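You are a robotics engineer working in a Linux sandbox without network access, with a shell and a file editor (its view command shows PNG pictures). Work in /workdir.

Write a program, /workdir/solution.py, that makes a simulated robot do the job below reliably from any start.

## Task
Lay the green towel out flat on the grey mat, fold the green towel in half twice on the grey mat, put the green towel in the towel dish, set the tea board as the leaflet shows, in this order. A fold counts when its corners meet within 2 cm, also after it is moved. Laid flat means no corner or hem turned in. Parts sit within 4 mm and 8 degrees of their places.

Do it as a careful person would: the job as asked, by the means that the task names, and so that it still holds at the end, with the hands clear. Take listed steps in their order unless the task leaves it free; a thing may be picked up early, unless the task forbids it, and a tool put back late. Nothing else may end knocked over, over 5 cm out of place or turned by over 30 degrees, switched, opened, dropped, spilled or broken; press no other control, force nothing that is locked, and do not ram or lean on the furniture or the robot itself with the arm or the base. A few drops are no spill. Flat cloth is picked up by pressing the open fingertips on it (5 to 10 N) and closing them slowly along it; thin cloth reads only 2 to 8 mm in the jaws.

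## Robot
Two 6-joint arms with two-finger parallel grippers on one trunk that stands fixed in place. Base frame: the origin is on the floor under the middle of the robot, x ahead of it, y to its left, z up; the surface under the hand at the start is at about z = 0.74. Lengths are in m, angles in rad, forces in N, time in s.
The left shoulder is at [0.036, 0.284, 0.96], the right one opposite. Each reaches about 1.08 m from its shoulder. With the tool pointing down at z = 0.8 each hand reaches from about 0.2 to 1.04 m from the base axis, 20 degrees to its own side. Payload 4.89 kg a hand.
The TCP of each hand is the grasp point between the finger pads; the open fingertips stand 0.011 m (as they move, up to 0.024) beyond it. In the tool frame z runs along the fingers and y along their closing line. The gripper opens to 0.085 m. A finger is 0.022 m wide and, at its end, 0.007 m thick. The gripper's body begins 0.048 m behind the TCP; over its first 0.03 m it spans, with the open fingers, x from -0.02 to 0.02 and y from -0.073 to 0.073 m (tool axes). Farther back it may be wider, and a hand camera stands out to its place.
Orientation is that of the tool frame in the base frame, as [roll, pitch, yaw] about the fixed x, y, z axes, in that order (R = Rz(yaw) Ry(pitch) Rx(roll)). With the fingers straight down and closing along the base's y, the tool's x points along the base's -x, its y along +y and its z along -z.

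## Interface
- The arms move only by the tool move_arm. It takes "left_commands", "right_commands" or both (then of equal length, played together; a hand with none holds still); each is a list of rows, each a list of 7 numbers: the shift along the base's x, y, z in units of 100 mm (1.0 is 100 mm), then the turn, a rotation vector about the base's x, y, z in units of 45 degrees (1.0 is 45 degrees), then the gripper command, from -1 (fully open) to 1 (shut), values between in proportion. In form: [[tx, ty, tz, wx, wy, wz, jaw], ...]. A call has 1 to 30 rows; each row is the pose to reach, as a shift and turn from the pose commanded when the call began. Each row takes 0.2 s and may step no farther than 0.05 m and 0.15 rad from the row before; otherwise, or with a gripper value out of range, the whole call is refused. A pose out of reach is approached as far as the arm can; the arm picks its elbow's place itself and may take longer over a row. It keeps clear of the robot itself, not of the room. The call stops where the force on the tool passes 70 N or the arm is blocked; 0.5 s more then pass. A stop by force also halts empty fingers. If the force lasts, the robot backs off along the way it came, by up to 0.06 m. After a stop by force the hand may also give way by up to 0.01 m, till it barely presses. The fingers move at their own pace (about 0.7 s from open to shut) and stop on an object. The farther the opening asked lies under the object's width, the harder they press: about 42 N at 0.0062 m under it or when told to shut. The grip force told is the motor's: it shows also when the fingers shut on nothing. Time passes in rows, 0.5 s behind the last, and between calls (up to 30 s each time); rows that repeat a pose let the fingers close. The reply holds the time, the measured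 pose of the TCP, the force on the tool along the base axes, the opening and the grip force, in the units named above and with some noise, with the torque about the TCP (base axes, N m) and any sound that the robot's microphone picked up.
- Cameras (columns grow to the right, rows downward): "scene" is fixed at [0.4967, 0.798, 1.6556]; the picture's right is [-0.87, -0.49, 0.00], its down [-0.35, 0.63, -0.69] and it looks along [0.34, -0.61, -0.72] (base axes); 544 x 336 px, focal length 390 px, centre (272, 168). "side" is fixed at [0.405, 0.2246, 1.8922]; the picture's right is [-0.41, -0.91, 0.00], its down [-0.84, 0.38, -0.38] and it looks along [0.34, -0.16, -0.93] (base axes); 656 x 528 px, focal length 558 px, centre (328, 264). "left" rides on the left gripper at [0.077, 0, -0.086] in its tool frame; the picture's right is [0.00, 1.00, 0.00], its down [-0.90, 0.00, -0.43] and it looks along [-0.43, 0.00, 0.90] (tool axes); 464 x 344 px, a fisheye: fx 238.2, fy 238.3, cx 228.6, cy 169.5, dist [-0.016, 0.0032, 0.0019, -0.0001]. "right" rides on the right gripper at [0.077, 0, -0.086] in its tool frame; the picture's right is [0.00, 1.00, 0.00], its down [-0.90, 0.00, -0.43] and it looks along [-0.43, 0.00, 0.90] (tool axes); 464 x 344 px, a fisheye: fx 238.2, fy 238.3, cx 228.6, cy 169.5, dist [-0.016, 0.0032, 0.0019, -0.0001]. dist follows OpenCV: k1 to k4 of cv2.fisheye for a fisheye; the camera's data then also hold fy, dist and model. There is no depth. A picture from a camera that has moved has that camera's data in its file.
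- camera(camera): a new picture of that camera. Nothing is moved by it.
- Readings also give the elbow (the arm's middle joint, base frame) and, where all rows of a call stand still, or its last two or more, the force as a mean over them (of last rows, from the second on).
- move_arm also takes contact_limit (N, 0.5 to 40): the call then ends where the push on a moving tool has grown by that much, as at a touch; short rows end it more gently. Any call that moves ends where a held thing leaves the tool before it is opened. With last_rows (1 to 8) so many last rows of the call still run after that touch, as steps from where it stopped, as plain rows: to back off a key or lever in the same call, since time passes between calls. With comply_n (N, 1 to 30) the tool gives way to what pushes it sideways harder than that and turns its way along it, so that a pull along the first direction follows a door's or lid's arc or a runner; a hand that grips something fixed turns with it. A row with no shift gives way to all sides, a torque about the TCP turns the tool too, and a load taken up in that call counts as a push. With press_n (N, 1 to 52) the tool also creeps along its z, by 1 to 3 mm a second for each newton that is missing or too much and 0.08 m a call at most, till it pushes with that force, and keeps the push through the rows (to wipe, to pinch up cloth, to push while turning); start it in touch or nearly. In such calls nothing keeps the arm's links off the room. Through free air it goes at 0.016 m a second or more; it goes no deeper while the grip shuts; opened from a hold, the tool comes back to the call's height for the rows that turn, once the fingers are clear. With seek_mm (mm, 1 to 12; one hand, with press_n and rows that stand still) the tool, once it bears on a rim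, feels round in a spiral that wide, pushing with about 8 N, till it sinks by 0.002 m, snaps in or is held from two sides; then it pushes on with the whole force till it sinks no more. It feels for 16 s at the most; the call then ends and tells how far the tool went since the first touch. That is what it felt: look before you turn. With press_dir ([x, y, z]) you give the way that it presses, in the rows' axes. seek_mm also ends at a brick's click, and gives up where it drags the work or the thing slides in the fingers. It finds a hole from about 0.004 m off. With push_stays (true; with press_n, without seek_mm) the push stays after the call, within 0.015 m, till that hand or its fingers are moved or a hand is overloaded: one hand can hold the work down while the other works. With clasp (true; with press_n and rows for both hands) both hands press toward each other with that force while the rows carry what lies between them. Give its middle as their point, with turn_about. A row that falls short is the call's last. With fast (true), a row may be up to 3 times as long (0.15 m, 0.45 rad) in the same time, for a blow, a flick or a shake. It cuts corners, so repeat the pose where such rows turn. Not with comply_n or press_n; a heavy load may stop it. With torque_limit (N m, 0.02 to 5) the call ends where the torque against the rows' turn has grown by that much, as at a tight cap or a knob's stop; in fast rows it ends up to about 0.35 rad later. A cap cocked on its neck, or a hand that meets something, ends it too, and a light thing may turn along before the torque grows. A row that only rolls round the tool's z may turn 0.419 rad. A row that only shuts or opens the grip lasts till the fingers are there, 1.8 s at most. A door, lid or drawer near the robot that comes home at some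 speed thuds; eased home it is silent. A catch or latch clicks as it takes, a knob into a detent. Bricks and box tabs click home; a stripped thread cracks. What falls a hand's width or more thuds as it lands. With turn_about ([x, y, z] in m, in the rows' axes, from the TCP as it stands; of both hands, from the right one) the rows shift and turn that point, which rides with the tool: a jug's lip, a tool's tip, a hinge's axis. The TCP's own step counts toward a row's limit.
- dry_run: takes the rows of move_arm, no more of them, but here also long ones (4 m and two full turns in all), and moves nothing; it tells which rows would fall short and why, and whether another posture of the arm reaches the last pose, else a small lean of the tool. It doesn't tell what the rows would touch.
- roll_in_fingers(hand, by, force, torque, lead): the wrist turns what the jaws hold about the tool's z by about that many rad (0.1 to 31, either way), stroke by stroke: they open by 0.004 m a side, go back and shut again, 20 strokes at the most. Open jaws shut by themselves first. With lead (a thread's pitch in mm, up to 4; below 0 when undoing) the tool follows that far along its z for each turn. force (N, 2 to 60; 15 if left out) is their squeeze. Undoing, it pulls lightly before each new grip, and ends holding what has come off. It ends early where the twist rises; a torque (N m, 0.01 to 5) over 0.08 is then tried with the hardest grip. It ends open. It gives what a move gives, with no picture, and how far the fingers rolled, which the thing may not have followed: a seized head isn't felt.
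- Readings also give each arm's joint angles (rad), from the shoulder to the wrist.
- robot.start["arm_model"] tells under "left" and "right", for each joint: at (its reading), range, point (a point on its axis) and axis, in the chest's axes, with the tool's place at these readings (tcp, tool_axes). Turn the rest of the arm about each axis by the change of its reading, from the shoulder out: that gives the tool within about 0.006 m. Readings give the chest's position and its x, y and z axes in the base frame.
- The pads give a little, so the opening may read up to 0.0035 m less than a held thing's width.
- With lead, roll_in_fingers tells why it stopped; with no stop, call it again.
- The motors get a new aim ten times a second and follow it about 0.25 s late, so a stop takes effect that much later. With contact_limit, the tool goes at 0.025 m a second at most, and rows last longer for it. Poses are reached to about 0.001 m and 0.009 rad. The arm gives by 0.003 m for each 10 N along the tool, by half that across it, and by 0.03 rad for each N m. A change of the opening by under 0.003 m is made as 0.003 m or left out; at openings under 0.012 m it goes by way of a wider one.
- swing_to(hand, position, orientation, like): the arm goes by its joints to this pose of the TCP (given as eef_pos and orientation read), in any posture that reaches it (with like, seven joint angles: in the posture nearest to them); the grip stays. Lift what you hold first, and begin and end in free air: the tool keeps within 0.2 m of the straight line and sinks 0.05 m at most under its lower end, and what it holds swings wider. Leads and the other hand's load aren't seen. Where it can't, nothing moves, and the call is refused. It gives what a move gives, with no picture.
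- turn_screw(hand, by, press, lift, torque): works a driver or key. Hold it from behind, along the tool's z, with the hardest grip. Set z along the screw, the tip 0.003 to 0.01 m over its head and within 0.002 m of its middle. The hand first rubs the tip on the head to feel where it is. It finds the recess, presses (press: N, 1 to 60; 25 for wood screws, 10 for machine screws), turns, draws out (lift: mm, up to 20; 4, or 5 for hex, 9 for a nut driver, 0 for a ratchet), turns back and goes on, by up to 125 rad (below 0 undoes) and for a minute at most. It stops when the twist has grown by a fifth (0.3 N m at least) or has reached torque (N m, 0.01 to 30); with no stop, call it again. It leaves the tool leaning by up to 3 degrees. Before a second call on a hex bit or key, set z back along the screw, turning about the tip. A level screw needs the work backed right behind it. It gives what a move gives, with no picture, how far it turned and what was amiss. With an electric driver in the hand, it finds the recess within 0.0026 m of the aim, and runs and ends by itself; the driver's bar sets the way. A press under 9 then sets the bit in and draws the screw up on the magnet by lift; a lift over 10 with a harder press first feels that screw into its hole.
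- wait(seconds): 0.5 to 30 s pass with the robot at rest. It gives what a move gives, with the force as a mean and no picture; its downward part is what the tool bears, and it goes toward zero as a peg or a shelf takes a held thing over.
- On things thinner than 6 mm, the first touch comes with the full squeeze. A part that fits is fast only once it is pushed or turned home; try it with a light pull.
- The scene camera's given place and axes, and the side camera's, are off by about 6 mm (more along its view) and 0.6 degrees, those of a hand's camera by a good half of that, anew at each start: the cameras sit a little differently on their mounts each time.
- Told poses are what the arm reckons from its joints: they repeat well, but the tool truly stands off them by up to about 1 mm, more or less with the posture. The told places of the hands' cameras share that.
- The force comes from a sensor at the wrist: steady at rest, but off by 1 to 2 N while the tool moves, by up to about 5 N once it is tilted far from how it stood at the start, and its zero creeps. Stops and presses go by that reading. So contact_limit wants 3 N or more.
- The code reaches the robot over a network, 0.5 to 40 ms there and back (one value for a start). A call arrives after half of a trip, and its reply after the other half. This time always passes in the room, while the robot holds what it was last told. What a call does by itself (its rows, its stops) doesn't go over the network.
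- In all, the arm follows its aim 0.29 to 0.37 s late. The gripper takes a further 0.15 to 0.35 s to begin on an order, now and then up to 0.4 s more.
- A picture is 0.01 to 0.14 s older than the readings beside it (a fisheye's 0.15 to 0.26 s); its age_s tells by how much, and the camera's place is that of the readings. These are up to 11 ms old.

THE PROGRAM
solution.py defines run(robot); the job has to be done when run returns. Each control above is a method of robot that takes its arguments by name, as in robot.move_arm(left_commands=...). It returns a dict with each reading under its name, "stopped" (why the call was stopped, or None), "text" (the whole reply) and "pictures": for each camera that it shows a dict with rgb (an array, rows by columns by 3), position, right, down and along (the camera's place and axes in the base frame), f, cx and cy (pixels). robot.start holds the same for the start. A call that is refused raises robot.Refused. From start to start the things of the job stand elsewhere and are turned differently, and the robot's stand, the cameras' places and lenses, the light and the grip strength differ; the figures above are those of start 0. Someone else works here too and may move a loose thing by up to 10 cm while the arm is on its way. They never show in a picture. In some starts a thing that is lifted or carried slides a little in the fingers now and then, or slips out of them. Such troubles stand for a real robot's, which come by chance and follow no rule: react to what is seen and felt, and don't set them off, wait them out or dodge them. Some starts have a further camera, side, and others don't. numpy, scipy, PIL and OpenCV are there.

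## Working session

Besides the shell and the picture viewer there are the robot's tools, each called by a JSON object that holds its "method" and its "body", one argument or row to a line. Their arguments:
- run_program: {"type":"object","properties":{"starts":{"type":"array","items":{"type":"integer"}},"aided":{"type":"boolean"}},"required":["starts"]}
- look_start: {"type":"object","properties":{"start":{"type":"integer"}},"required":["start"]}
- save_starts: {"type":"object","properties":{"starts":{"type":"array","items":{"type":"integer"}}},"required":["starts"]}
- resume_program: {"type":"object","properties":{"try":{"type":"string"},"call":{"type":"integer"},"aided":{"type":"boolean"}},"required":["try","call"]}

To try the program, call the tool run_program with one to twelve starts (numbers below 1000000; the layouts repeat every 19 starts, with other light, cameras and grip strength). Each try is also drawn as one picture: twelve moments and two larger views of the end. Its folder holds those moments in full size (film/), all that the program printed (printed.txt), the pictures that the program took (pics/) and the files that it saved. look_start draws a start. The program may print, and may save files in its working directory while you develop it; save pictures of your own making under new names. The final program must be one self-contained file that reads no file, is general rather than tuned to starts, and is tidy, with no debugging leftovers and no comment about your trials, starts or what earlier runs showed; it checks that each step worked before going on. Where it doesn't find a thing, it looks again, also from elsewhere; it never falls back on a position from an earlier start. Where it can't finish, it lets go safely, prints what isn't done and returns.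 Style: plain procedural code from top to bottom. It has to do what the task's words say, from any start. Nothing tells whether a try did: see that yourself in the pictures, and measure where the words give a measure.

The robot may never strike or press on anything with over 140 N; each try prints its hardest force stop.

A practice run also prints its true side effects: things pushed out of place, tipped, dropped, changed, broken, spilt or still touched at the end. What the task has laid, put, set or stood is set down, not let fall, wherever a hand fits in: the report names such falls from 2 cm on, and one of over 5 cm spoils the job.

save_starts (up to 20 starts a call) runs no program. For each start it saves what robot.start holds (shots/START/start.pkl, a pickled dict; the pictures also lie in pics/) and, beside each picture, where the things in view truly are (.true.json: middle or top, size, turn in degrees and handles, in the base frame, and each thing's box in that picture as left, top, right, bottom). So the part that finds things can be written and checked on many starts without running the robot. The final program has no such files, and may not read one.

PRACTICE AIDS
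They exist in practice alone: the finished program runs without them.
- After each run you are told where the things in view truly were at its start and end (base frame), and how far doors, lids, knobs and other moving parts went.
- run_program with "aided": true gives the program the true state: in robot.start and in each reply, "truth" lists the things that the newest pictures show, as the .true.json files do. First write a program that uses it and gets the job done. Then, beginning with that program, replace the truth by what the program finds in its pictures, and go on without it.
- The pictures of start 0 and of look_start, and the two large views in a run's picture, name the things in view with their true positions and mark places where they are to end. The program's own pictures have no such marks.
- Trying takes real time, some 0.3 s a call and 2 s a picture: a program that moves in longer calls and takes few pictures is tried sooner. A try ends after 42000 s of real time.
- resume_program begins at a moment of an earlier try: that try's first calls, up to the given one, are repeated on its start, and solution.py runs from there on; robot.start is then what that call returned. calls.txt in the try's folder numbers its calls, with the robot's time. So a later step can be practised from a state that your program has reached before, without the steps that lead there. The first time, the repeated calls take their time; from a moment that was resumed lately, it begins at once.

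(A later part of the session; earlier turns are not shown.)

{"method": "run_program", "body": {
  "starts": [167,168,169,170,171,172,173,174,175,176,177,178]
}}

```text
start 167: the program ran to its end; ended at 693 s after 336 calls; force stops 0; side effects: none; picture: runs/090_start167/film.png
truly, at the start (base frame, m): green towel middle [0.943, -0.213, 0.761], its own corners [[0.976, -0.14, 0.741], [1.004, -0.274, 0.741], [0.925, -0.265, 0.759], [0.908, -0.093, 0.741]], 32% lying open; grey mat top [0.81, 0.37, 0.741], turned -90.0 degrees; towel dish top [0.885, 0.027, 0.744], turned -90.0 degrees; tea board middle [0.674, 0.031, 0.75], turned -87.0 degrees; clay teapot middle [0.72, -0.148, 0.766], turned -86.0 degrees; tea strainer middle [0.739, -0.268, 0.759], turned -2.0 degrees; teapot lid middle [0.797, -0.265, 0.756], turned -90.0 degrees; tasting cup middle [0.639, -0.119, 0.757], turned -160.0 degrees; tasting cup middle [0.635, -0.188, 0.757], turned -90.0 degrees; tasting cup middle [0.656, -0.261, 0.757], turned 176.0 degrees; leaflet middle [0.57, -0.447, 0.873], turned 0.0 degrees; brown sugar jar middle [0.605, -0.605, 0.807], turned 0.0 degrees; pump collar middle [0.495, -0.63, 0.755], turned 0.0 degrees; syrup stand middle [0.77, -0.65, 0.764], turned 0.0 degrees
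truly, at the end (base frame, m): green towel middle [0.88, 0.036, 0.748], its own corners [[0.825, 0.121, 0.751], [0.823, 0.124, 0.749], [0.823, 0.124, 0.747], [0.831, 0.124, 0.745]], 26% lying open; grey mat top [0.81, 0.37, 0.741], turned -90.0 degrees; towel dish top [0.885, 0.026, 0.744], turned -90.0 degrees; tea board middle [0.674, 0.031, 0.75], turned -87.0 degrees; clay teapot middle [0.711, 0.032, 0.782], turned -87.0 degrees; tea strainer middle [0.71, 0.033, 0.797], turned 55.0 degrees; teapot lid middle [0.71, 0.033, 0.826], turned -90.0 degrees; tasting cup middle [0.63, 0.091, 0.773], turned -160.0 degrees; tasting cup middle [0.632, 0.029, 0.773], turned -60.0 degrees; tasting cup middle [0.637, -0.034, 0.773], turned 176.0 degrees; towel dish middle [0.885, 0.026, 0.75], turned -90.0 degrees
set_part, attempt 1: the teapot has been moved
The towel lies folded in its dish and the tea board is set.

start 168: the program ran to its end; ended at 647 s after 315 calls; force stops 0; side effects: none; picture: runs/090_start168/film.png
truly, at the start (base frame, m): green towel middle [0.944, -0.288, 0.76], its own corners [[0.99, -0.205, 0.741], [1.004, -0.342, 0.744], [0.908, -0.29, 0.789], [0.9, -0.186, 0.741]], 29% lying open; grey mat top [0.81, 0.32, 0.741], turned -90.0 degrees; towel dish top [0.885, -0.023, 0.744], turned -90.0 degrees; tea board middle [0.688, 0.002, 0.75], turned -93.0 degrees; clay teapot middle [0.716, -0.183, 0.766], turned -94.0 degrees; tea strainer middle [0.699, -0.319, 0.759], turned -74.0 degrees; teapot lid middle [0.81, -0.329, 0.756], turned -80.0 degrees; tasting cup middle [0.637, -0.153, 0.757], turned -106.0 degrees; tasting cup middle [0.618, -0.231, 0.757], turned 135.0 degrees; tasting cup middle [0.626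, -0.334, 0.757], turned -95.0 degrees; leaflet middle [0.57, -0.493, 0.873], turned 0.0 degrees; brown sugar jar middle [0.605, -0.655, 0.807], turned 0.0 degrees; pump collar middle [0.495, -0.68, 0.755], turned 0.0 degrees; syrup stand middle [0.77, -0.7, 0.764], turned 0.0 degrees; honey jar middle [0.935, -0.655, 0.807], turned 0.0 degrees; pump plunger middle [0.548, -0.805, 0.785], turned 0.0 degrees
truly, at the end (base frame, m): green towel middle [0.883, -0.02, 0.748], its own corners [[0.818, 0.061, 0.751], [0.816, 0.062, 0.747], [0.818, 0.063, 0.747], [0.816, 0.062, 0.745]], 26% lying open; grey mat top [0.81, 0.32, 0.741], turned -90.0 degrees; towel dish top [0.885, -0.023, 0.744], turned -90.0 degrees; tea board middle [0.688, 0.002, 0.75], turned -93.0 degrees; clay teapot middle [0.725, -0.001, 0.782], turned -93.0 degrees; tea strainer middle [0.726, -0.001, 0.797], turned -68.0 degrees; teapot lid middle [0.727, -0.001, 0.826], turned -80.0 degrees; tasting cup middle [0.65, 0.067, 0.773], turned -107.0 degrees; tasting cup middle [0.647, 0.005, 0.773], turned 136.0 degrees; tasting cup middle [0.644, -0.057, 0.773], turned -79.0 degrees; towel dish middle [0.885, -0.023, 0.75], turned -90.0 degrees; leaflet middle [1.162, -0.102, 0.873], turned -80.0 degrees
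The towel lies folded in its dish and the tea board is set.

start 169: the program ran to its end; ended at 1959 s after 982 calls; force stops 0; side effects: none; picture: runs/090_start169/film.png
truly, at the start (base frame, m): green towel middle [0.95, -0.163, 0.761], its own corners [[0.982, -0.097, 0.741], [1.016, -0.218, 0.741], [0.928, -0.16, 0.787], [0.908, -0.069, 0.741]], 25% lying open; grey mat top [0.81, 0.42, 0.741], turned -90.0 degrees; towel dish top [0.885, 0.077, 0.744], turned -90.0 degrees; tea board middle [0.666, 0.088, 0.75], turned 103.0 degrees; clay teapot middle [0.715, -0.099, 0.766], turned -86.0 degrees; tea strainer middle [0.709, -0.228, 0.759], turned -94.0 degrees; teapot lid middle [0.779, -0.194, 0.756], turned -94.0 degrees; tasting cup middle [0.625, -0.068, 0.757], turned -83.0 degrees; tasting cup middle [0.637, -0.159, 0.757], turned -106.0 degrees; tasting cup middle [0.576, -0.243, 0.757], turned 130.0 degrees; leaflet middle [0.57, -0.397, 0.873], turned 0.0 degrees; towel dish middle [0.885, 0.077, 0.75], turned -90.0 degrees; brown sugar jar middle [0.605, -0.555, 0.807], turned 0.0 degrees; red staff t-shirt middle [0.787, 0.743, 0.786], its own corners (two of the hem, then the upper outer ends) [[0.829, 0.842, 0.742], [0.811, 0.81, 0.741], [0.747, 0.84, 0.77], [0.761, 0.84, 0.744]], the middle of its top edge [0.765, 0.685, 0.818], 12% lying open
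truly, at the end (base frame, m): green towel middle [0.877, 0.063, 0.75], its own corners [[0.807, 0.145, 0.747], [0.806, 0.145, 0.75], [0.805, 0.143, 0.754], [0.813, 0.13, 0.756]], 25% lying open; grey mat top [0.81, 0.42, 0.741], turned -90.0 degrees; towel dish top [0.884, 0.072, 0.744], turned -91.0 degrees; tea board middle [0.666, 0.088, 0.75], turned 103.0 degrees; clay teapot middle [0.63, 0.08, 0.782], turned 106.0 degrees; tea strainer middle [0.629, 0.079, 0.797], turned -90.0 degrees; teapot lid middle [0.628, 0.08, 0.826], turned -96.0 degrees; tasting cup middle [0.693, 0.156, 0.773], turned -72.0 degrees; tasting cup middle [0.706, 0.099, 0.773], turned -83.0 degrees; tasting cup middle [0.72, 0.035, 0.773], turned 11.0 degrees; towel dish middle [0.884, 0.072, 0.75], turned -91.0 degrees
put_towel_away, attempt 1: the lower layer's hem could not be bared
put_towel_away, attempt 2: the towel does not lie flat on the mat
put_towel_away, attempt 3: the loose corners of the folded towel do not meet
set_part, attempt 1: a thing slipped out of the fingers
set_part, attempt 2: the teapot has been turned
set_part, attempt 3: a thing slipped out of the fingers
The towel lies folded in its dish and the tea board is set.

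start 170: the program ran to its end; ended at 4626 s after 2151 calls; force stops 0; side effects: none; picture: runs/090_start170/film.png
truly, at the start (base frame, m): green towel middle [0.938, -0.21, 0.76], its own corners [[0.989, -0.148, 0.741], [1.013, -0.276, 0.742], [0.92, -0.191, 0.781], [0.906, -0.122, 0.741]], 24% lying open; grey mat top [0.81, 0.37, 0.741], turned -90.0 degrees; towel dish top [0.885, 0.027, 0.744], turned -90.0 degrees; tea board middle [0.672, 0.031, 0.75], turned -83.0 degrees; clay teapot middle [0.728, -0.164, 0.766], turned -91.0 degrees; tea strainer middle [0.717, -0.29, 0.759], turned 177.0 degrees; teapot lid middle [0.778, -0.267, 0.756], turned -91.0 degrees; tasting cup middle [0.627, -0.115, 0.757], turned -95.0 degrees; tasting cup middle [0.644, -0.187, 0.757], turned -72.0 degrees; tasting cup middle [0.645, -0.272, 0.757], turned -88.0 degrees; leaflet middle [0.57, -0.447, 0.873], turned 0.0 degrees; brown sugar jar middle [0.605, -0.605, 0.807], turned 0.0 degrees
truly, at the end (base frame, m): green towel middle [0.88, 0.034, 0.749], its own corners [[0.814, 0.12, 0.745], [0.811, 0.117, 0.748], [0.812, 0.116, 0.75], [0.817, 0.106, 0.752]], 26% lying open; grey mat top [0.81, 0.37, 0.741], turned -90.0 degrees; towel dish top [0.884, 0.024, 0.744], turned -91.0 degrees; tea board middle [0.672, 0.031, 0.75], turned -83.0 degrees; clay teapot middle [0.708, 0.034, 0.782], turned -83.0 degrees; tea strainer middle [0.708, 0.035, 0.797], turned -153.0 degrees; teapot lid middle [0.707, 0.035, 0.826], turned -91.0 degrees; tasting cup middle [0.623, 0.087, 0.773], turned -95.0 degrees; tasting cup middle [0.63, 0.025, 0.773], turned -21.0 degrees; tasting cup middle [0.637, -0.035, 0.773], turned -72.0 degrees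; towel dish middle [0.884, 0.024, 0.75], turned -91.0 degrees; leaflet middle [1.153, -0.084, 0.873], turned -87.0 degrees
put_towel_away, attempt 1: the corners of the folded towel do not meet
put_towel_away, attempt 2: the towel did not come down spread out
put_towel_away, attempt 3: the corners of the folded towel do not meet
put_towel_away, attempt 4: the corners of the folded towel do not meet
put_towel_away, attempt 5: the loose corners of the folded towel do not meet
put_towel_away, attempt 6: both free corners were pinched at once
put_towel_away, attempt 7: the loose corners of the folded towel do not meet
put_towel_away, attempt 8: the towel did not come down spread out
put_towel_away, attempt 9: the loose corners of the folded towel do not meet
put_towel_away, attempt 10: the loose corners of the folded towel do not meet
put_towel_away, attempt 11: the loose corners of the folded towel do not meet
set_part, attempt 1: the cup has been moved
The towel lies folded in its dish and the tea board is set.

start 171: the program ran to its end; ended at 713 s after 348 calls; force stops 0; side effects: none; picture: runs/090_start171/film.png
truly, at the start (base frame, m): green towel middle [0.973, -0.197, 0.758], its own corners [[0.983, -0.15, 0.741], [1.053, -0.249, 0.766], [0.984, -0.303, 0.741], [0.864, -0.089, 0.741]], 32% lying open; grey mat top [0.81, 0.37, 0.741], turned -90.0 degrees; towel dish top [0.885, 0.027, 0.744], turned -90.0 degrees; tea board middle [0.643, 0.024, 0.75], turned 92.0 degrees; clay teapot middle [0.761, -0.162, 0.766], turned -94.0 degrees; tea strainer middle [0.716, -0.289, 0.759], turned -172.0 degrees; teapot lid middle [0.779, -0.257, 0.756], turned -94.0 degrees; tasting cup middle [0.653, -0.111, 0.757], turned 87.0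 degrees; tasting cup middle [0.642, -0.185, 0.757], turned -84.0 degrees; tasting cup middle [0.64, -0.26, 0.757], turned -64.0 degrees; leaflet middle [0.57, -0.447, 0.873], turned 0.0 degrees; brown sugar jar middle [0.605, -0.605, 0.807], turned 0.0 degrees; pump collar middle [0.495, -0.63, 0.755], turned 0.0 degrees; syrup stand middle [0.77, -0.65, 0.764], turned 0.0 degrees
truly, at the end (base frame, m): green towel middle [0.881, 0.042, 0.748], its own corners [[0.819, 0.124, 0.745], [0.815, 0.119, 0.752], [0.814, 0.122, 0.748], [0.813, 0.124, 0.746]], 26% lying open; grey mat top [0.81, 0.37, 0.741], turned -90.0 degrees; towel dish top [0.885, 0.027, 0.744], turned -90.0 degrees; tea board middle [0.643, 0.024, 0.75], turned 92.0 degrees; clay teapot middle [0.607, 0.024, 0.782], turned 92.0 degrees; tea strainer middle [0.608, 0.022, 0.797], turned -172.0 degrees; teapot lid middle [0.608, 0.021, 0.826], turned -94.0 degrees; tasting cup middle [0.682, 0.087, 0.773], turned 87.0 degrees; tasting cup middle [0.686, 0.025, 0.773], turned -91.0 degrees; tasting cup middle [0.688, -0.037, 0.773], turned -64.0 degrees; towel dish middle [0.885, 0.027, 0.75], turned -90.0 degrees; leaflet middle [1.139, 0.0, 0.873], turned -90.0 degrees
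set_part, attempt 1: the teapot does not sit in its place
set_part, attempt 1: the strainer has been moved
The towel lies folded in its dish and the tea board is set.

start 172: the program ran to its end; ended at 771 s after 379 calls; force stops 0; side effects: none; picture: runs/090_start172/film.png
truly, at the start (base frame, m): green towel middle [0.935, -0.209, 0.76], its own corners [[0.973, -0.142, 0.741], [1.008, -0.274, 0.741], [0.902, -0.201, 0.791], [0.902, -0.085, 0.741]], 28% lying open; grey mat top [0.81, 0.37, 0.741], turned -90.0 degrees; towel dish top [0.885, 0.027, 0.744], turned -90.0 degrees; tea board middle [0.672, 0.113, 0.751], turned 94.0 degrees; clay teapot middle [0.734, -0.101, 0.766], turned -88.0 degrees; tea strainer middle [0.711, -0.262, 0.759], turned -79.0 degrees; teapot lid middle [0.781, -0.259, 0.756], turned -95.0 degrees; tasting cup middle [0.64, -0.066, 0.757], turned 58.0 degrees; tasting cup middle [0.653, -0.192, 0.757], turned -93.0 degrees; tasting cup middle [0.624, -0.267, 0.757], turned 140.0 degrees; leaflet middle [0.57, -0.447, 0.873], turned 0.0 degrees; brown sugar jar middle [0.605, -0.605, 0.807], turned 0.0 degrees; pump collar middle [0.495, -0.63, 0.755], turned 0.0 degrees; towel dish middle [0.885, 0.027, 0.75], turned -90.0 degrees; syrup stand middle [0.77, -0.65, 0.764], turned 0.0 degrees
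truly, at the end (base frame, m): green towel middle [0.89, 0.043, 0.752], its own corners [[0.836, 0.128, 0.745], [0.831, 0.121, 0.755], [0.832, 0.129, 0.748], [0.831, 0.128, 0.747]], 24% lying open; grey mat top [0.81, 0.37, 0.741], turned -90.0 degrees; towel dish top [0.885, 0.03, 0.744], turned -90.0 degrees; tea board middle [0.672, 0.113, 0.751], turned 94.0 degrees; clay teapot middle [0.635, 0.111, 0.783], turned 93.0 degrees; tea strainer middle [0.635, 0.111, 0.798], turned -70.0 degrees; teapot lid middle [0.635, 0.11, 0.827], turned -89.0 degrees; tasting cup middle [0.709, 0.18, 0.774], turned 58.0 degrees; tasting cup middle [0.713, 0.117, 0.774], turned 180.0 degrees; tasting cup middle [0.718, 0.054, 0.773], turned 135.0 degrees; towel dish middle [0.885, 0.03, 0.75], turned -90.0 degrees; leaflet middle [1.151, -0.079, 0.873], turned -85.0 degrees
set_part, attempt 1: the teapot does not sit in its place
set_part, attempt 1: the lid has been moved
The towel lies folded in its dish and the tea board is set.

start 173: the program ran to its end; ended at 666 s after 324 calls; force stops 0; side effects: none; picture: runs/090_start173/film.png
truly, at the start (base frame, m): green towel middle [0.919, -0.218, 0.76], its own corners [[0.963, -0.148, 0.741], [0.989, -0.276, 0.741], [0.889, -0.207, 0.781], [0.885, -0.114, 0.741]], 26% lying open; grey mat top [0.81, 0.37, 0.741], turned -90.0 degrees; towel dish top [0.885, 0.027, 0.744], turned -90.0 degrees; tea board middle [0.671, 0.03, 0.75], turned -100.0 degrees; clay teapot middle [0.712, -0.158, 0.766], turned -95.0 degrees; tea strainer middle [0.71, -0.261, 0.759], turned -91.0 degrees; teapot lid middle [0.784, -0.267, 0.756], turned -69.0 degrees; tasting cup middle [0.636, -0.12, 0.757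], turned -82.0 degrees; tasting cup middle [0.63, -0.193, 0.757], turned 175.0 degrees; tasting cup middle [0.616, -0.28, 0.757], turned -101.0 degrees; leaflet middle [0.57, -0.447, 0.873], turned 0.0 degrees; brown sugar jar middle [0.605, -0.605, 0.807], turned 0.0 degrees; towel dish middle [0.885, 0.027, 0.75], turned -90.0 degrees
truly, at the end (base frame, m): green towel middle [0.879, 0.04, 0.749], its own corners [[0.812, 0.124, 0.745], [0.811, 0.114, 0.751], [0.809, 0.119, 0.748], [0.809, 0.123, 0.746]], 26% lying open; grey mat top [0.81, 0.37, 0.741], turned -90.0 degrees; towel dish top [0.885, 0.026, 0.744], turned -90.0 degrees; tea board middle [0.671, 0.03, 0.75], turned -100.0 degrees; clay teapot middle [0.704, 0.023, 0.782], turned -101.0 degrees; tea strainer middle [0.703, 0.024, 0.797], turned -93.0 degrees; teapot lid middle [0.702, 0.024, 0.826], turned -68.0 degrees; tasting cup middle [0.638, 0.098, 0.773], turned -82.0 degrees; tasting cup middle [0.629, 0.035, 0.773], turned 176.0 degrees; tasting cup middle [0.618, -0.025, 0.773], turned -86.0 degrees; towel dish middle [0.885, 0.026, 0.75], turned -90.0 degrees; leaflet middle [1.15, -0.012, 0.873], turned -86.0 degrees
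The towel lies folded in its dish and the tea board is set.

start 174: the program ran to its end; ended at 664 s after 321 calls; force stops 0; side effects: none; picture: runs/090_start174/film.png
truly, at the start (base frame, m): green towel middle [0.945, -0.203, 0.764], its own corners [[0.981, -0.145, 0.762], [1.006, -0.266, 0.741], [0.917, -0.206, 0.796], [0.934, -0.113, 0.741]], 25% lying open; grey mat top [0.81, 0.37, 0.741], turned -90.0 degrees; towel dish top [0.885, 0.027, 0.744], turned -90.0 degrees; tea board middle [0.668, 0.039, 0.75], turned -86.0 degrees; clay teapot middle [0.71, -0.15, 0.766], turned -102.0 degrees; tea strainer middle [0.72, -0.275, 0.759], turned 125.0 degrees; teapot lid middle [0.804, -0.28, 0.756], turned -96.0 degrees; tasting cup middle [0.625, -0.101, 0.757], turned -92.0 degrees; tasting cup middle [0.619, -0.171, 0.757], turned -87.0 degrees; tasting cup middle [0.635, -0.269, 0.757], turned -79.0 degrees; leaflet middle [0.57, -0.447, 0.873], turned 0.0 degrees; brown sugar jar middle [0.605, -0.605, 0.807], turned 0.0 degrees; pump collar middle [0.495, -0.63, 0.755], turned 0.0 degrees
truly, at the end (base frame, m): green towel middle [0.883, 0.031, 0.748], its own corners [[0.822, 0.11, 0.751], [0.815, 0.11, 0.749], [0.817, 0.121, 0.749], [0.822, 0.12, 0.745]], 27% lying open; grey mat top [0.81, 0.37, 0.741], turned -90.0 degrees; towel dish top [0.885, 0.026, 0.744], turned -90.0 degrees; tea board middle [0.668, 0.039, 0.75], turned -86.0 degrees; clay teapot middle [0.705, 0.04, 0.782], turned -87.0 degrees; tea strainer middle [0.705, 0.041, 0.797], turned 126.0 degrees; teapot lid middle [0.705, 0.04, 0.826], turned -96.0 degrees; tasting cup middle [0.622, 0.099, 0.773], turned -92.0 degrees; tasting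 cup middle [0.627, 0.037, 0.773], turned -88.0 degrees; tasting cup middle [0.631, -0.026, 0.773], turned -65.0 degrees; towel dish middle [0.885, 0.026, 0.75], turned -90.0 degrees; leaflet middle [1.149, -0.102, 0.873], turned -88.0 degrees
The towel lies folded in its dish and the tea board is set.

start 175: the program ran to its end; ended at 2927 s after 1433 calls; force stops 0; side effects: none; picture: runs/090_start175/film.png
truly, at the start (base frame, m): green towel middle [0.939, -0.208, 0.761], its own corners [[0.978, -0.146, 0.741], [1.016, -0.274, 0.741], [0.872, -0.194, 0.767], [0.874, -0.117, 0.741]], 26% lying open; grey mat top [0.81, 0.37, 0.741], turned -90.0 degrees; towel dish top [0.885, 0.027, 0.744], turned -90.0 degrees; tea board middle [0.676, 0.118, 0.751], turned -179.0 degrees; clay teapot middle [0.705, -0.164, 0.766], turned -89.0 degrees; tea strainer middle [0.696, -0.267, 0.759], turned -53.0 degrees; teapot lid middle [0.778, -0.276, 0.756], turned -174.0 degrees; tasting cup middle [0.666, -0.066, 0.757], turned -114.0 degrees; tasting cup middle [0.618, -0.192, 0.757], turned -73.0 degrees; tasting cup middle [0.617, -0.295, 0.757], turned -126.0 degrees; leaflet middle [0.57, -0.447, 0.873], turned 0.0 degrees; brown sugar jar middle [0.605, -0.605, 0.807], turned 0.0 degrees
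truly, at the end (base frame, m): green towel middle [0.886, 0.033, 0.752], its own corners [[0.83, 0.123, 0.751], [0.83, 0.112, 0.752], [0.837, 0.123, 0.746], [0.827, 0.122, 0.75]], 25% lying open; grey mat top [0.81, 0.37, 0.741], turned -90.0 degrees; towel dish top [0.885, 0.025, 0.744], turned -90.0 degrees; tea board middle [0.676, 0.118, 0.751], turned -179.0 degrees; clay teapot middle [0.678, 0.081, 0.782], turned -179.0 degrees; tea strainer middle [0.68, 0.082, 0.798], turned -51.0 degrees; teapot lid middle [0.681, 0.082, 0.826], turned -174.0 degrees; tasting cup middle [0.738, 0.16, 0.774], turned -114.0 degrees; tasting cup middle [0.676, 0.161, 0.774], turned -65.0 degrees; tasting cup middle [0.614, 0.158, 0.774], turned -72.0 degrees; towel dish middle [0.885, 0.025, 0.75], turned -90.0 degrees
put_towel_away, attempt 1: the corners of the folded towel do not meet
put_towel_away, attempt 2: the layers of the folded towel have shifted
put_towel_away, attempt 3: the towel did not come down spread out
put_towel_away, attempt 4: the corners of the folded towel do not meet
put_towel_away, attempt 5: the towel does not lie inside the dish
put_towel_away, attempt 6: the towel does not lie flat on the mat
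The towel lies folded in its dish and the tea board is set.

start 176: the program ran to its end; ended at 716 s after 351 calls; force stops 0; side effects: none; picture: runs/090_start176/film.png
truly, at the start (base frame, m): green towel middle [0.935, -0.214, 0.759], its own corners [[0.974, -0.144, 0.741], [0.998, -0.277, 0.741], [0.902, -0.191, 0.776], [0.895, -0.11, 0.741]], 26% lying open; grey mat top [0.81, 0.37, 0.741], turned -90.0 degrees; towel dish top [0.885, 0.027, 0.744], turned -90.0 degrees; tea board middle [0.676, 0.032, 0.75], turned -82.0 degrees; clay teapot middle [0.726, -0.143, 0.766], turned 94.0 degrees; tea strainer middle [0.732, -0.299, 0.759], turned 3.0 degrees; teapot lid middle [0.779, -0.237, 0.756], turned -95.0 degrees; tasting cup middle [0.651, -0.119, 0.757], turned -86.0 degrees; tasting cup middle [0.622, -0.186, 0.757], turned -79.0 degrees; tasting cup middle [0.649, -0.269, 0.757], turned -10.0 degrees; leaflet middle [0.57, -0.446, 0.873], turned 0.0 degrees; brown sugar jar middle [0.605, -0.605, 0.807], turned 0.0 degrees; towel dish middle [0.885, 0.027, 0.75], turned -90.0 degrees
truly, at the end (base frame, m): green towel middle [0.882, 0.037, 0.749], its own corners [[0.817, 0.113, 0.749], [0.814, 0.112, 0.748], [0.817, 0.125, 0.75], [0.822, 0.125, 0.745]], 26% lying open; grey mat top [0.81, 0.37, 0.741], turned -90.0 degrees; towel dish top [0.885, 0.027, 0.744], turned -90.0 degrees; tea board middle [0.676, 0.032, 0.75], turned -82.0 degrees; clay teapot middle [0.712, 0.037, 0.782], turned -87.0 degrees; tea strainer middle [0.711, 0.037, 0.797], turned -2.0 degrees; teapot lid middle [0.711, 0.036, 0.826], turned -96.0 degrees; tasting cup middle [0.625, 0.087, 0.773], turned -86.0 degrees; tasting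 cup middle [0.635, 0.025, 0.773], turned -50.0 degrees; tasting cup middle [0.643, -0.035, 0.773], turned 12.0 degrees; towel dish middle [0.885, 0.027, 0.75], turned -90.0 degrees; leaflet middle [1.17, -0.025, 0.873], turned -88.0 degrees
set_part, attempt 1: the teapot does not sit in its place
The towel lies folded in its dish and the tea board is set.

start 177: the program ran to its end; ended at 2258 s after 1130 calls; force stops 0; side effects: none; picture: runs/090_start177/film.png
truly, at the start (base frame, m): green towel middle [0.919, -0.318, 0.76], its own corners [[0.963, -0.247, 0.741], [0.989, -0.376, 0.741], [0.889, -0.307, 0.781], [0.885, -0.214, 0.741]], 26% lying open; grey mat top [0.81, 0.27, 0.741], turned -90.0 degrees; towel dish top [0.885, -0.073, 0.744], turned -90.0 degrees; tea board middle [0.666, -0.048, 0.75], turned -106.0 degrees; clay teapot middle [0.742, -0.265, 0.766], turned -26.0 degrees; tea strainer middle [0.716, -0.382, 0.759], turned -162.0 degrees; teapot lid middle [0.785, -0.356, 0.756], turned -94.0 degrees; tasting cup middle [0.634, -0.205, 0.757], turned -9.0 degrees; tasting cup middle [0.625, -0.331, 0.757], turned -89.0 degrees; tasting cup middle [0.627, -0.394, 0.757], turned -4.0 degrees; leaflet middle [0.57, -0.546, 0.873], turned 0.0 degrees; brown sugar jar middle [0.605, -0.705, 0.807], turned 0.0 degrees; towel dish middle [0.885, -0.073, 0.75], turned -90.0 degrees; pump collar middle [0.495, -0.73, 0.755], turned 0.0 degrees
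truly, at the end (base frame, m): green towel middle [0.888, -0.057, 0.75], its own corners [[0.824, 0.025, 0.759], [0.837, 0.017, 0.754], [0.823, 0.021, 0.762], [0.821, 0.023, 0.761]], 25% lying open; grey mat top [0.81, 0.27, 0.741], turned -90.0 degrees; towel dish top [0.885, -0.073, 0.744], turned -90.0 degrees; tea board middle [0.665, -0.049, 0.75], turned -105.0 degrees; clay teapot middle [0.697, -0.058, 0.782], turned -105.0 degrees; tea strainer middle [0.696, -0.058, 0.797], turned -165.0 degrees; teapot lid middle [0.695, -0.057, 0.826], turned -93.0 degrees; tasting cup middle [0.641, 0.022, 0.773], turned -10.0 degrees; tasting cup middle [0.624, -0.039, 0.773], turned -89.0 degrees; tasting cup middle [0.607, -0.098, 0.773], turned 4.0 degrees; towel dish middle [0.885, -0.073, 0.75], turned -90.0 degrees; leaflet middle [1.158, -0.094, 0.873], turned -103.0 degrees
put_towel_away, attempt 1: the corners of the folded towel do not meet
put_towel_away, attempt 2: the corners of the folded towel do not meet
put_towel_away, attempt 3: the towel does not lie flat on the mat
put_towel_away, attempt 4: the towel slipped out of the fingers
set_part, attempt 1: the teapot has been moved
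set_part, attempt 2: the teapot does not sit in its place
The towel lies folded in its dish and the tea board is set.

start 178: the program ran to its end; ended at 667 s after 325 calls; force stops 0; side effects: none; picture: runs/090_start178/film.png
truly, at the start (base frame, m): green towel middle [0.939, -0.115, 0.761], its own corners [[0.97, -0.043, 0.741], [1.022, -0.169, 0.741], [0.902, -0.136, 0.789], [0.889, -0.007, 0.741]], 31% lying open; grey mat top [0.81, 0.47, 0.741], turned -90.0 degrees; towel dish top [0.885, 0.127, 0.744], turned -90.0 degrees; tea board middle [0.656, 0.155, 0.75], turned -98.0 degrees; clay teapot middle [0.738, -0.051, 0.766], turned -70.0 degrees; tea strainer middle [0.709, -0.165, 0.759], turned -95.0 degrees; teapot lid middle [0.771, -0.174, 0.756], turned -93.0 degrees; tasting cup middle [0.645, 0.01, 0.757], turned -102.0 degrees; tasting cup middle [0.617, -0.105, 0.757], turned 25.0 degrees; tasting cup middle [0.64, -0.188, 0.757], turned 108.0 degrees; leaflet middle [0.57, -0.347, 0.873], turned 0.0 degrees; brown sugar jar middle [0.605, -0.505, 0.807], turned 0.0 degrees; pump collar middle [0.495, -0.53, 0.755], turned 0.0 degrees
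truly, at the end (base frame, m): green towel middle [0.887, 0.121, 0.749], its own corners [[0.823, 0.206, 0.745], [0.823, 0.196, 0.758], [0.821, 0.206, 0.748], [0.832, 0.187, 0.748]], 26% lying open; grey mat top [0.81, 0.47, 0.741], turned -90.0 degrees; towel dish top [0.885, 0.125, 0.744], turned -91.0 degrees; tea board middle [0.656, 0.155, 0.75], turned -98.0 degrees; clay teapot middle [0.692, 0.149, 0.782], turned -98.0 degrees; tea strainer middle [0.692, 0.151, 0.797], turned -90.0 degrees; teapot lid middle [0.692, 0.151, 0.826], turned -85.0 degrees; tasting cup middle [0.623, 0.221, 0.773], turned -101.0 degrees; tasting cup middle [0.615, 0.161, 0.773], turned 25.0 degrees; tasting cup middle [0.607, 0.099, 0.773], turned 115.0 degrees; towel dish middle [0.885, 0.125, 0.75], turned -91.0 degrees
The towel lies folded in its dish and the tea board is set.
```

```bash
cd /workdir; ls; ls dev; cat dev/judge.py; cat dev/un.py; ls tries 2>/dev/null | tail
```

```text
__pycache__
all.sh
dev
lg.sh
mk.sh
montage.py
pics
runs
rv.sh
shots
solution.py
start0
tl.sh
v
att.py
cv.py
dbg.py
e11.py
e12.py
e13.py
e14.py
e15.py
e19.py
e20.py
e21.py
e30.py
e31.py
e32.py
e33.py
e34.py
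e35.py
evtip.py
f5.py
fake.py
fl.py
head.py
inject.py
judge.py
lib.py
main.py
mv.py
off.py
old
pv.py
see.py
sm.py
st.py
st80.py
state.py
state2.py
strip.py
stub.py
sv.py
tea.py
tsee.py
un.py
zoom.py
"""judge.py FILE: FILE holds lines 'start  <the run's line on the true end state>'"""
import sys,re,ast,numpy as np
def judge(s,l):
    c=np.array(ast.literal_eval(re.search(r'own corners (\[\[.*?\]\])',l)[1]))
    g=lambda n:[(np.array(ast.literal_eval(a)),float(b)) for a,b in re.findall(n+r' middle (\[.*?\]), turned (\S+)',l)]
    (b,y),=g('tea board'); a=np.radians(y); R=np.array([[np.cos(a),-np.sin(a)],[np.sin(a),np.cos(a)]])
    loc=lambda p:(p-b)[:2]@R*1000
    o='%s spread %2.0f'%(s,1000*np.linalg.norm(c[:,None]-c,axis=-1).max())
    for n in('clay teapot','tea strainer','teapot lid'):
        (p,t),=g(n); o+=' | %s %4.1f %4.1f z%.0f'%(n[-3:],*(loc(p)-[0,35.5]),p[2]*1000)
        if n=='clay teapot': o+=' yaw%3.0f'%((t-y+180)%360-180)
    for (p,t),u in zip(sorted(g('tasting cup'),key=lambda x:loc(x[0])[0]),(-61,0,61)): o+=' | %4.1f %4.1f'%tuple(loc(p)-[u,-41])
    print(o)
if __name__=='__main__':
  for l in open(sys.argv[1]): judge(*l.split(' ',1))
"""Loads an unaided try's pictures, calibrates, names them and splits them into attempts."""
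exec(open('/workdir/dev/off.py').read())
import re, os
log=lambda *a:None
def raw(f):
    p=json.load(open(f[:-4]+'.json')); p['rgb']=cv2.imread(f)[...,::-1].copy(); p['position']=np.array(p['position']); return p
def load(run,s):
    d=f'/workdir/runs/{run}_start{s}'; my=MY[s%19]
    fs=sorted(glob.glob(d+'/pics/*.png'),key=lambda f:int(os.path.basename(f).split('_')[0])); fs=[f for f in fs if '/000_' not in f]
    if not os.path.exists(d+'/fix.pk'):
        P=[raw(f) for f in fs[:8]]; l,m,y=calibrate(P[:5],V(.81,my,0),0.0,.05); pickle.dump({'left':l,'right':calibrate(P[5:],m,y,.002)[0]},open(d+'/fix.pk','wb'))
    fix=L(d+'/fix.pk'); A=[]; prev=''
    for f in fs[8:]:
        j=json.load(open(f[:-4]+'.json')); x,y,z=j['position']; al=j['along']; h='left' if 'left' in f else 'right'
        if abs(al[2])<0.3: n='hang'
        elif h=='left' and abs(x-.617)<.012 and abs(al[2]+.855)<.015: n='survey'
        elif h=='left' and z<.83: n='margin'
        elif h=='left' and al[2]<-.99: n='hem'
        elif h=='left' and z<.87: n='cornerdish' if prev in('dish','cornerdish') else 'cornermat'
        elif h=='left' and prev=='hem' and abs(z-1.08)<.02: n='dishlook'
        elif h=='left' and prev=='cornermat' and z<1.02: n='dish'
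        else: n='heap'
        if n=='heap' and prev!='heap': A.append([])
        A[-1].append((n,f,fix[h])); prev=n
    return A
def get(e): return corrected(raw(e[1]),e[2])
def tile(e,my,W=190):
    p=get(e); n=e[0]
    if n=='survey': im=topview(p,.54,1.0,my-.26,my+.2,.0012)
    elif n=='dish': im=topview(p,.745,1.025,my-.483,my-.203,.0009,.752)
    else: im=bgr(p)[:,60:404]
    return cv2.resize(np.clip(255*(im/255.)**.7,0,255).astype(np.uint8),(W,W),interpolation=cv2.INTER_AREA)
def grid(ims,n,name='a'):
    while len(ims)%n: ims.append(ims[0]*0)
    cv2.imwrite(f'/workdir/v/{name}.png',np.vstack([np.hstack(ims[i:i+n]) for i in range(0,len(ims),n)]))
def label(im,t,at=(3,12)): cv2.putText(im,t,at,0,.42,(0,255,255),1); return im
def call(e):
    d=os.path.dirname(os.path.dirname(e[1])); fs=sorted([f for f in glob.glob(d+'/pics/*.png') if '/000_' not in f],key=lambda f:int(os.path.basename(f).split('_')[0]))
    return [int(l.split()[0]) for l in open(d+'/calls.txt') if 'camera' in l][fs.index(e[1])]
```

```bash
cd /workdir; ls runs/090_start178 runs/090_start178/film; ls runs/090_start178/pics | grep png | tr '\n' ' '; cat runs/090_start178/printed.txt; ls runs | tail -14; cat /tmp/u3.py; cat /tmp/u6.py
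```

```text
runs/090_start178:
calls.txt
film
film.png
pics
printed.txt
solution.py

runs/090_start178/film:
00_0s.png
01_27s.png
02_55s.png
03_94s.png
04_120s.png
05_151s.png
06_193s.png
07_244s.png
08_307s.png
09_432s.png
10_538s.png
11_667s.png
000_left.png 000_right.png 000_scene.png 000_side.png 003_left.png 006_left.png 008_left.png 011_left.png 013_left.png 017_right.png 020_right.png 023_right.png 025_right.png 028_right.png 030_right.png 043_left.png 045_left.png 047_left.png 058_right.png 060_right.png 062_right.png 073_left.png 091_left.png 097_left.png 104_left.png 111_left.png 119_left.png 126_left.png 134_left.png 136_left.png 154_left.png 157_left.png 169_left.png 181_left.png 184_left.png 186_left.png 213_left.png 216_left.png 219_left.png 237_left.png 240_left.png 243_right.png 245_right.png 248_right.png 250_right.png 252_right.png 254_right.png 256_right.png 258_right.png 270_right.png 272_right.png 275_right.png 277_right.png 279_right.png 291_right.png 293_right.png 295_right.png 297_right.png 299_right.png 311_right.png 313_right.png 315_right.png 317_right.png 319_right.png 331_right.png 333_right.png 336_right.png 338_right.png 340_right.png 351_right.png 353_right.png 356_right.png 358_right.png 360_right.png 371_right.png The towel lies folded in its dish and the tea board is set.
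089_start165
089_start166
090_start167
090_start168
090_start169
090_start170
090_start171
090_start172
090_start173
090_start174
090_start175
090_start176
090_start177
090_start178
exec(open('/workdir/dev/un.py').read())
ims=[]; n=int(sys.argv[2])
for sa in sys.argv[3:]:
    s,k=map(int,sa.split(':')[:2]); my=MY[s%19]; a=load(sys.argv[1],s)[k-1]
    h=[e for e in a if e[0]=='hang']; sel=[e for e in a if e[0]!='hang' or h.index(e)%3==1]
    sel=sel[-n:] if sa.count(':')<2 else sel[:n]
    row=[label(tile(e,my,1560//n),f'{s}:{k} '+os.path.basename(e[1])[:-4]) for e in sel]
    ims+=row+[row[0]*0]*(n-len(row))
grid(ims,n)
exec(open('/workdir/dev/un.py').read())
ims=[]
for sa in sys.argv[2:]:
    s,k=map(int,sa.split(':')); my=MY[s%19]; a=load(sys.argv[1],s)[k-1]
    e=[e for e in a if e[0]=='survey'][-1]; rim=outline(get(e),V(.81,my,0)); c=box(rim)
    ims.append(label(tile(e,my,310),sa+' %s'%(np.linalg.norm(c[[1,3]]-c[0],axis=1)*1000).round().astype(int)))
grid(ims,5)
```

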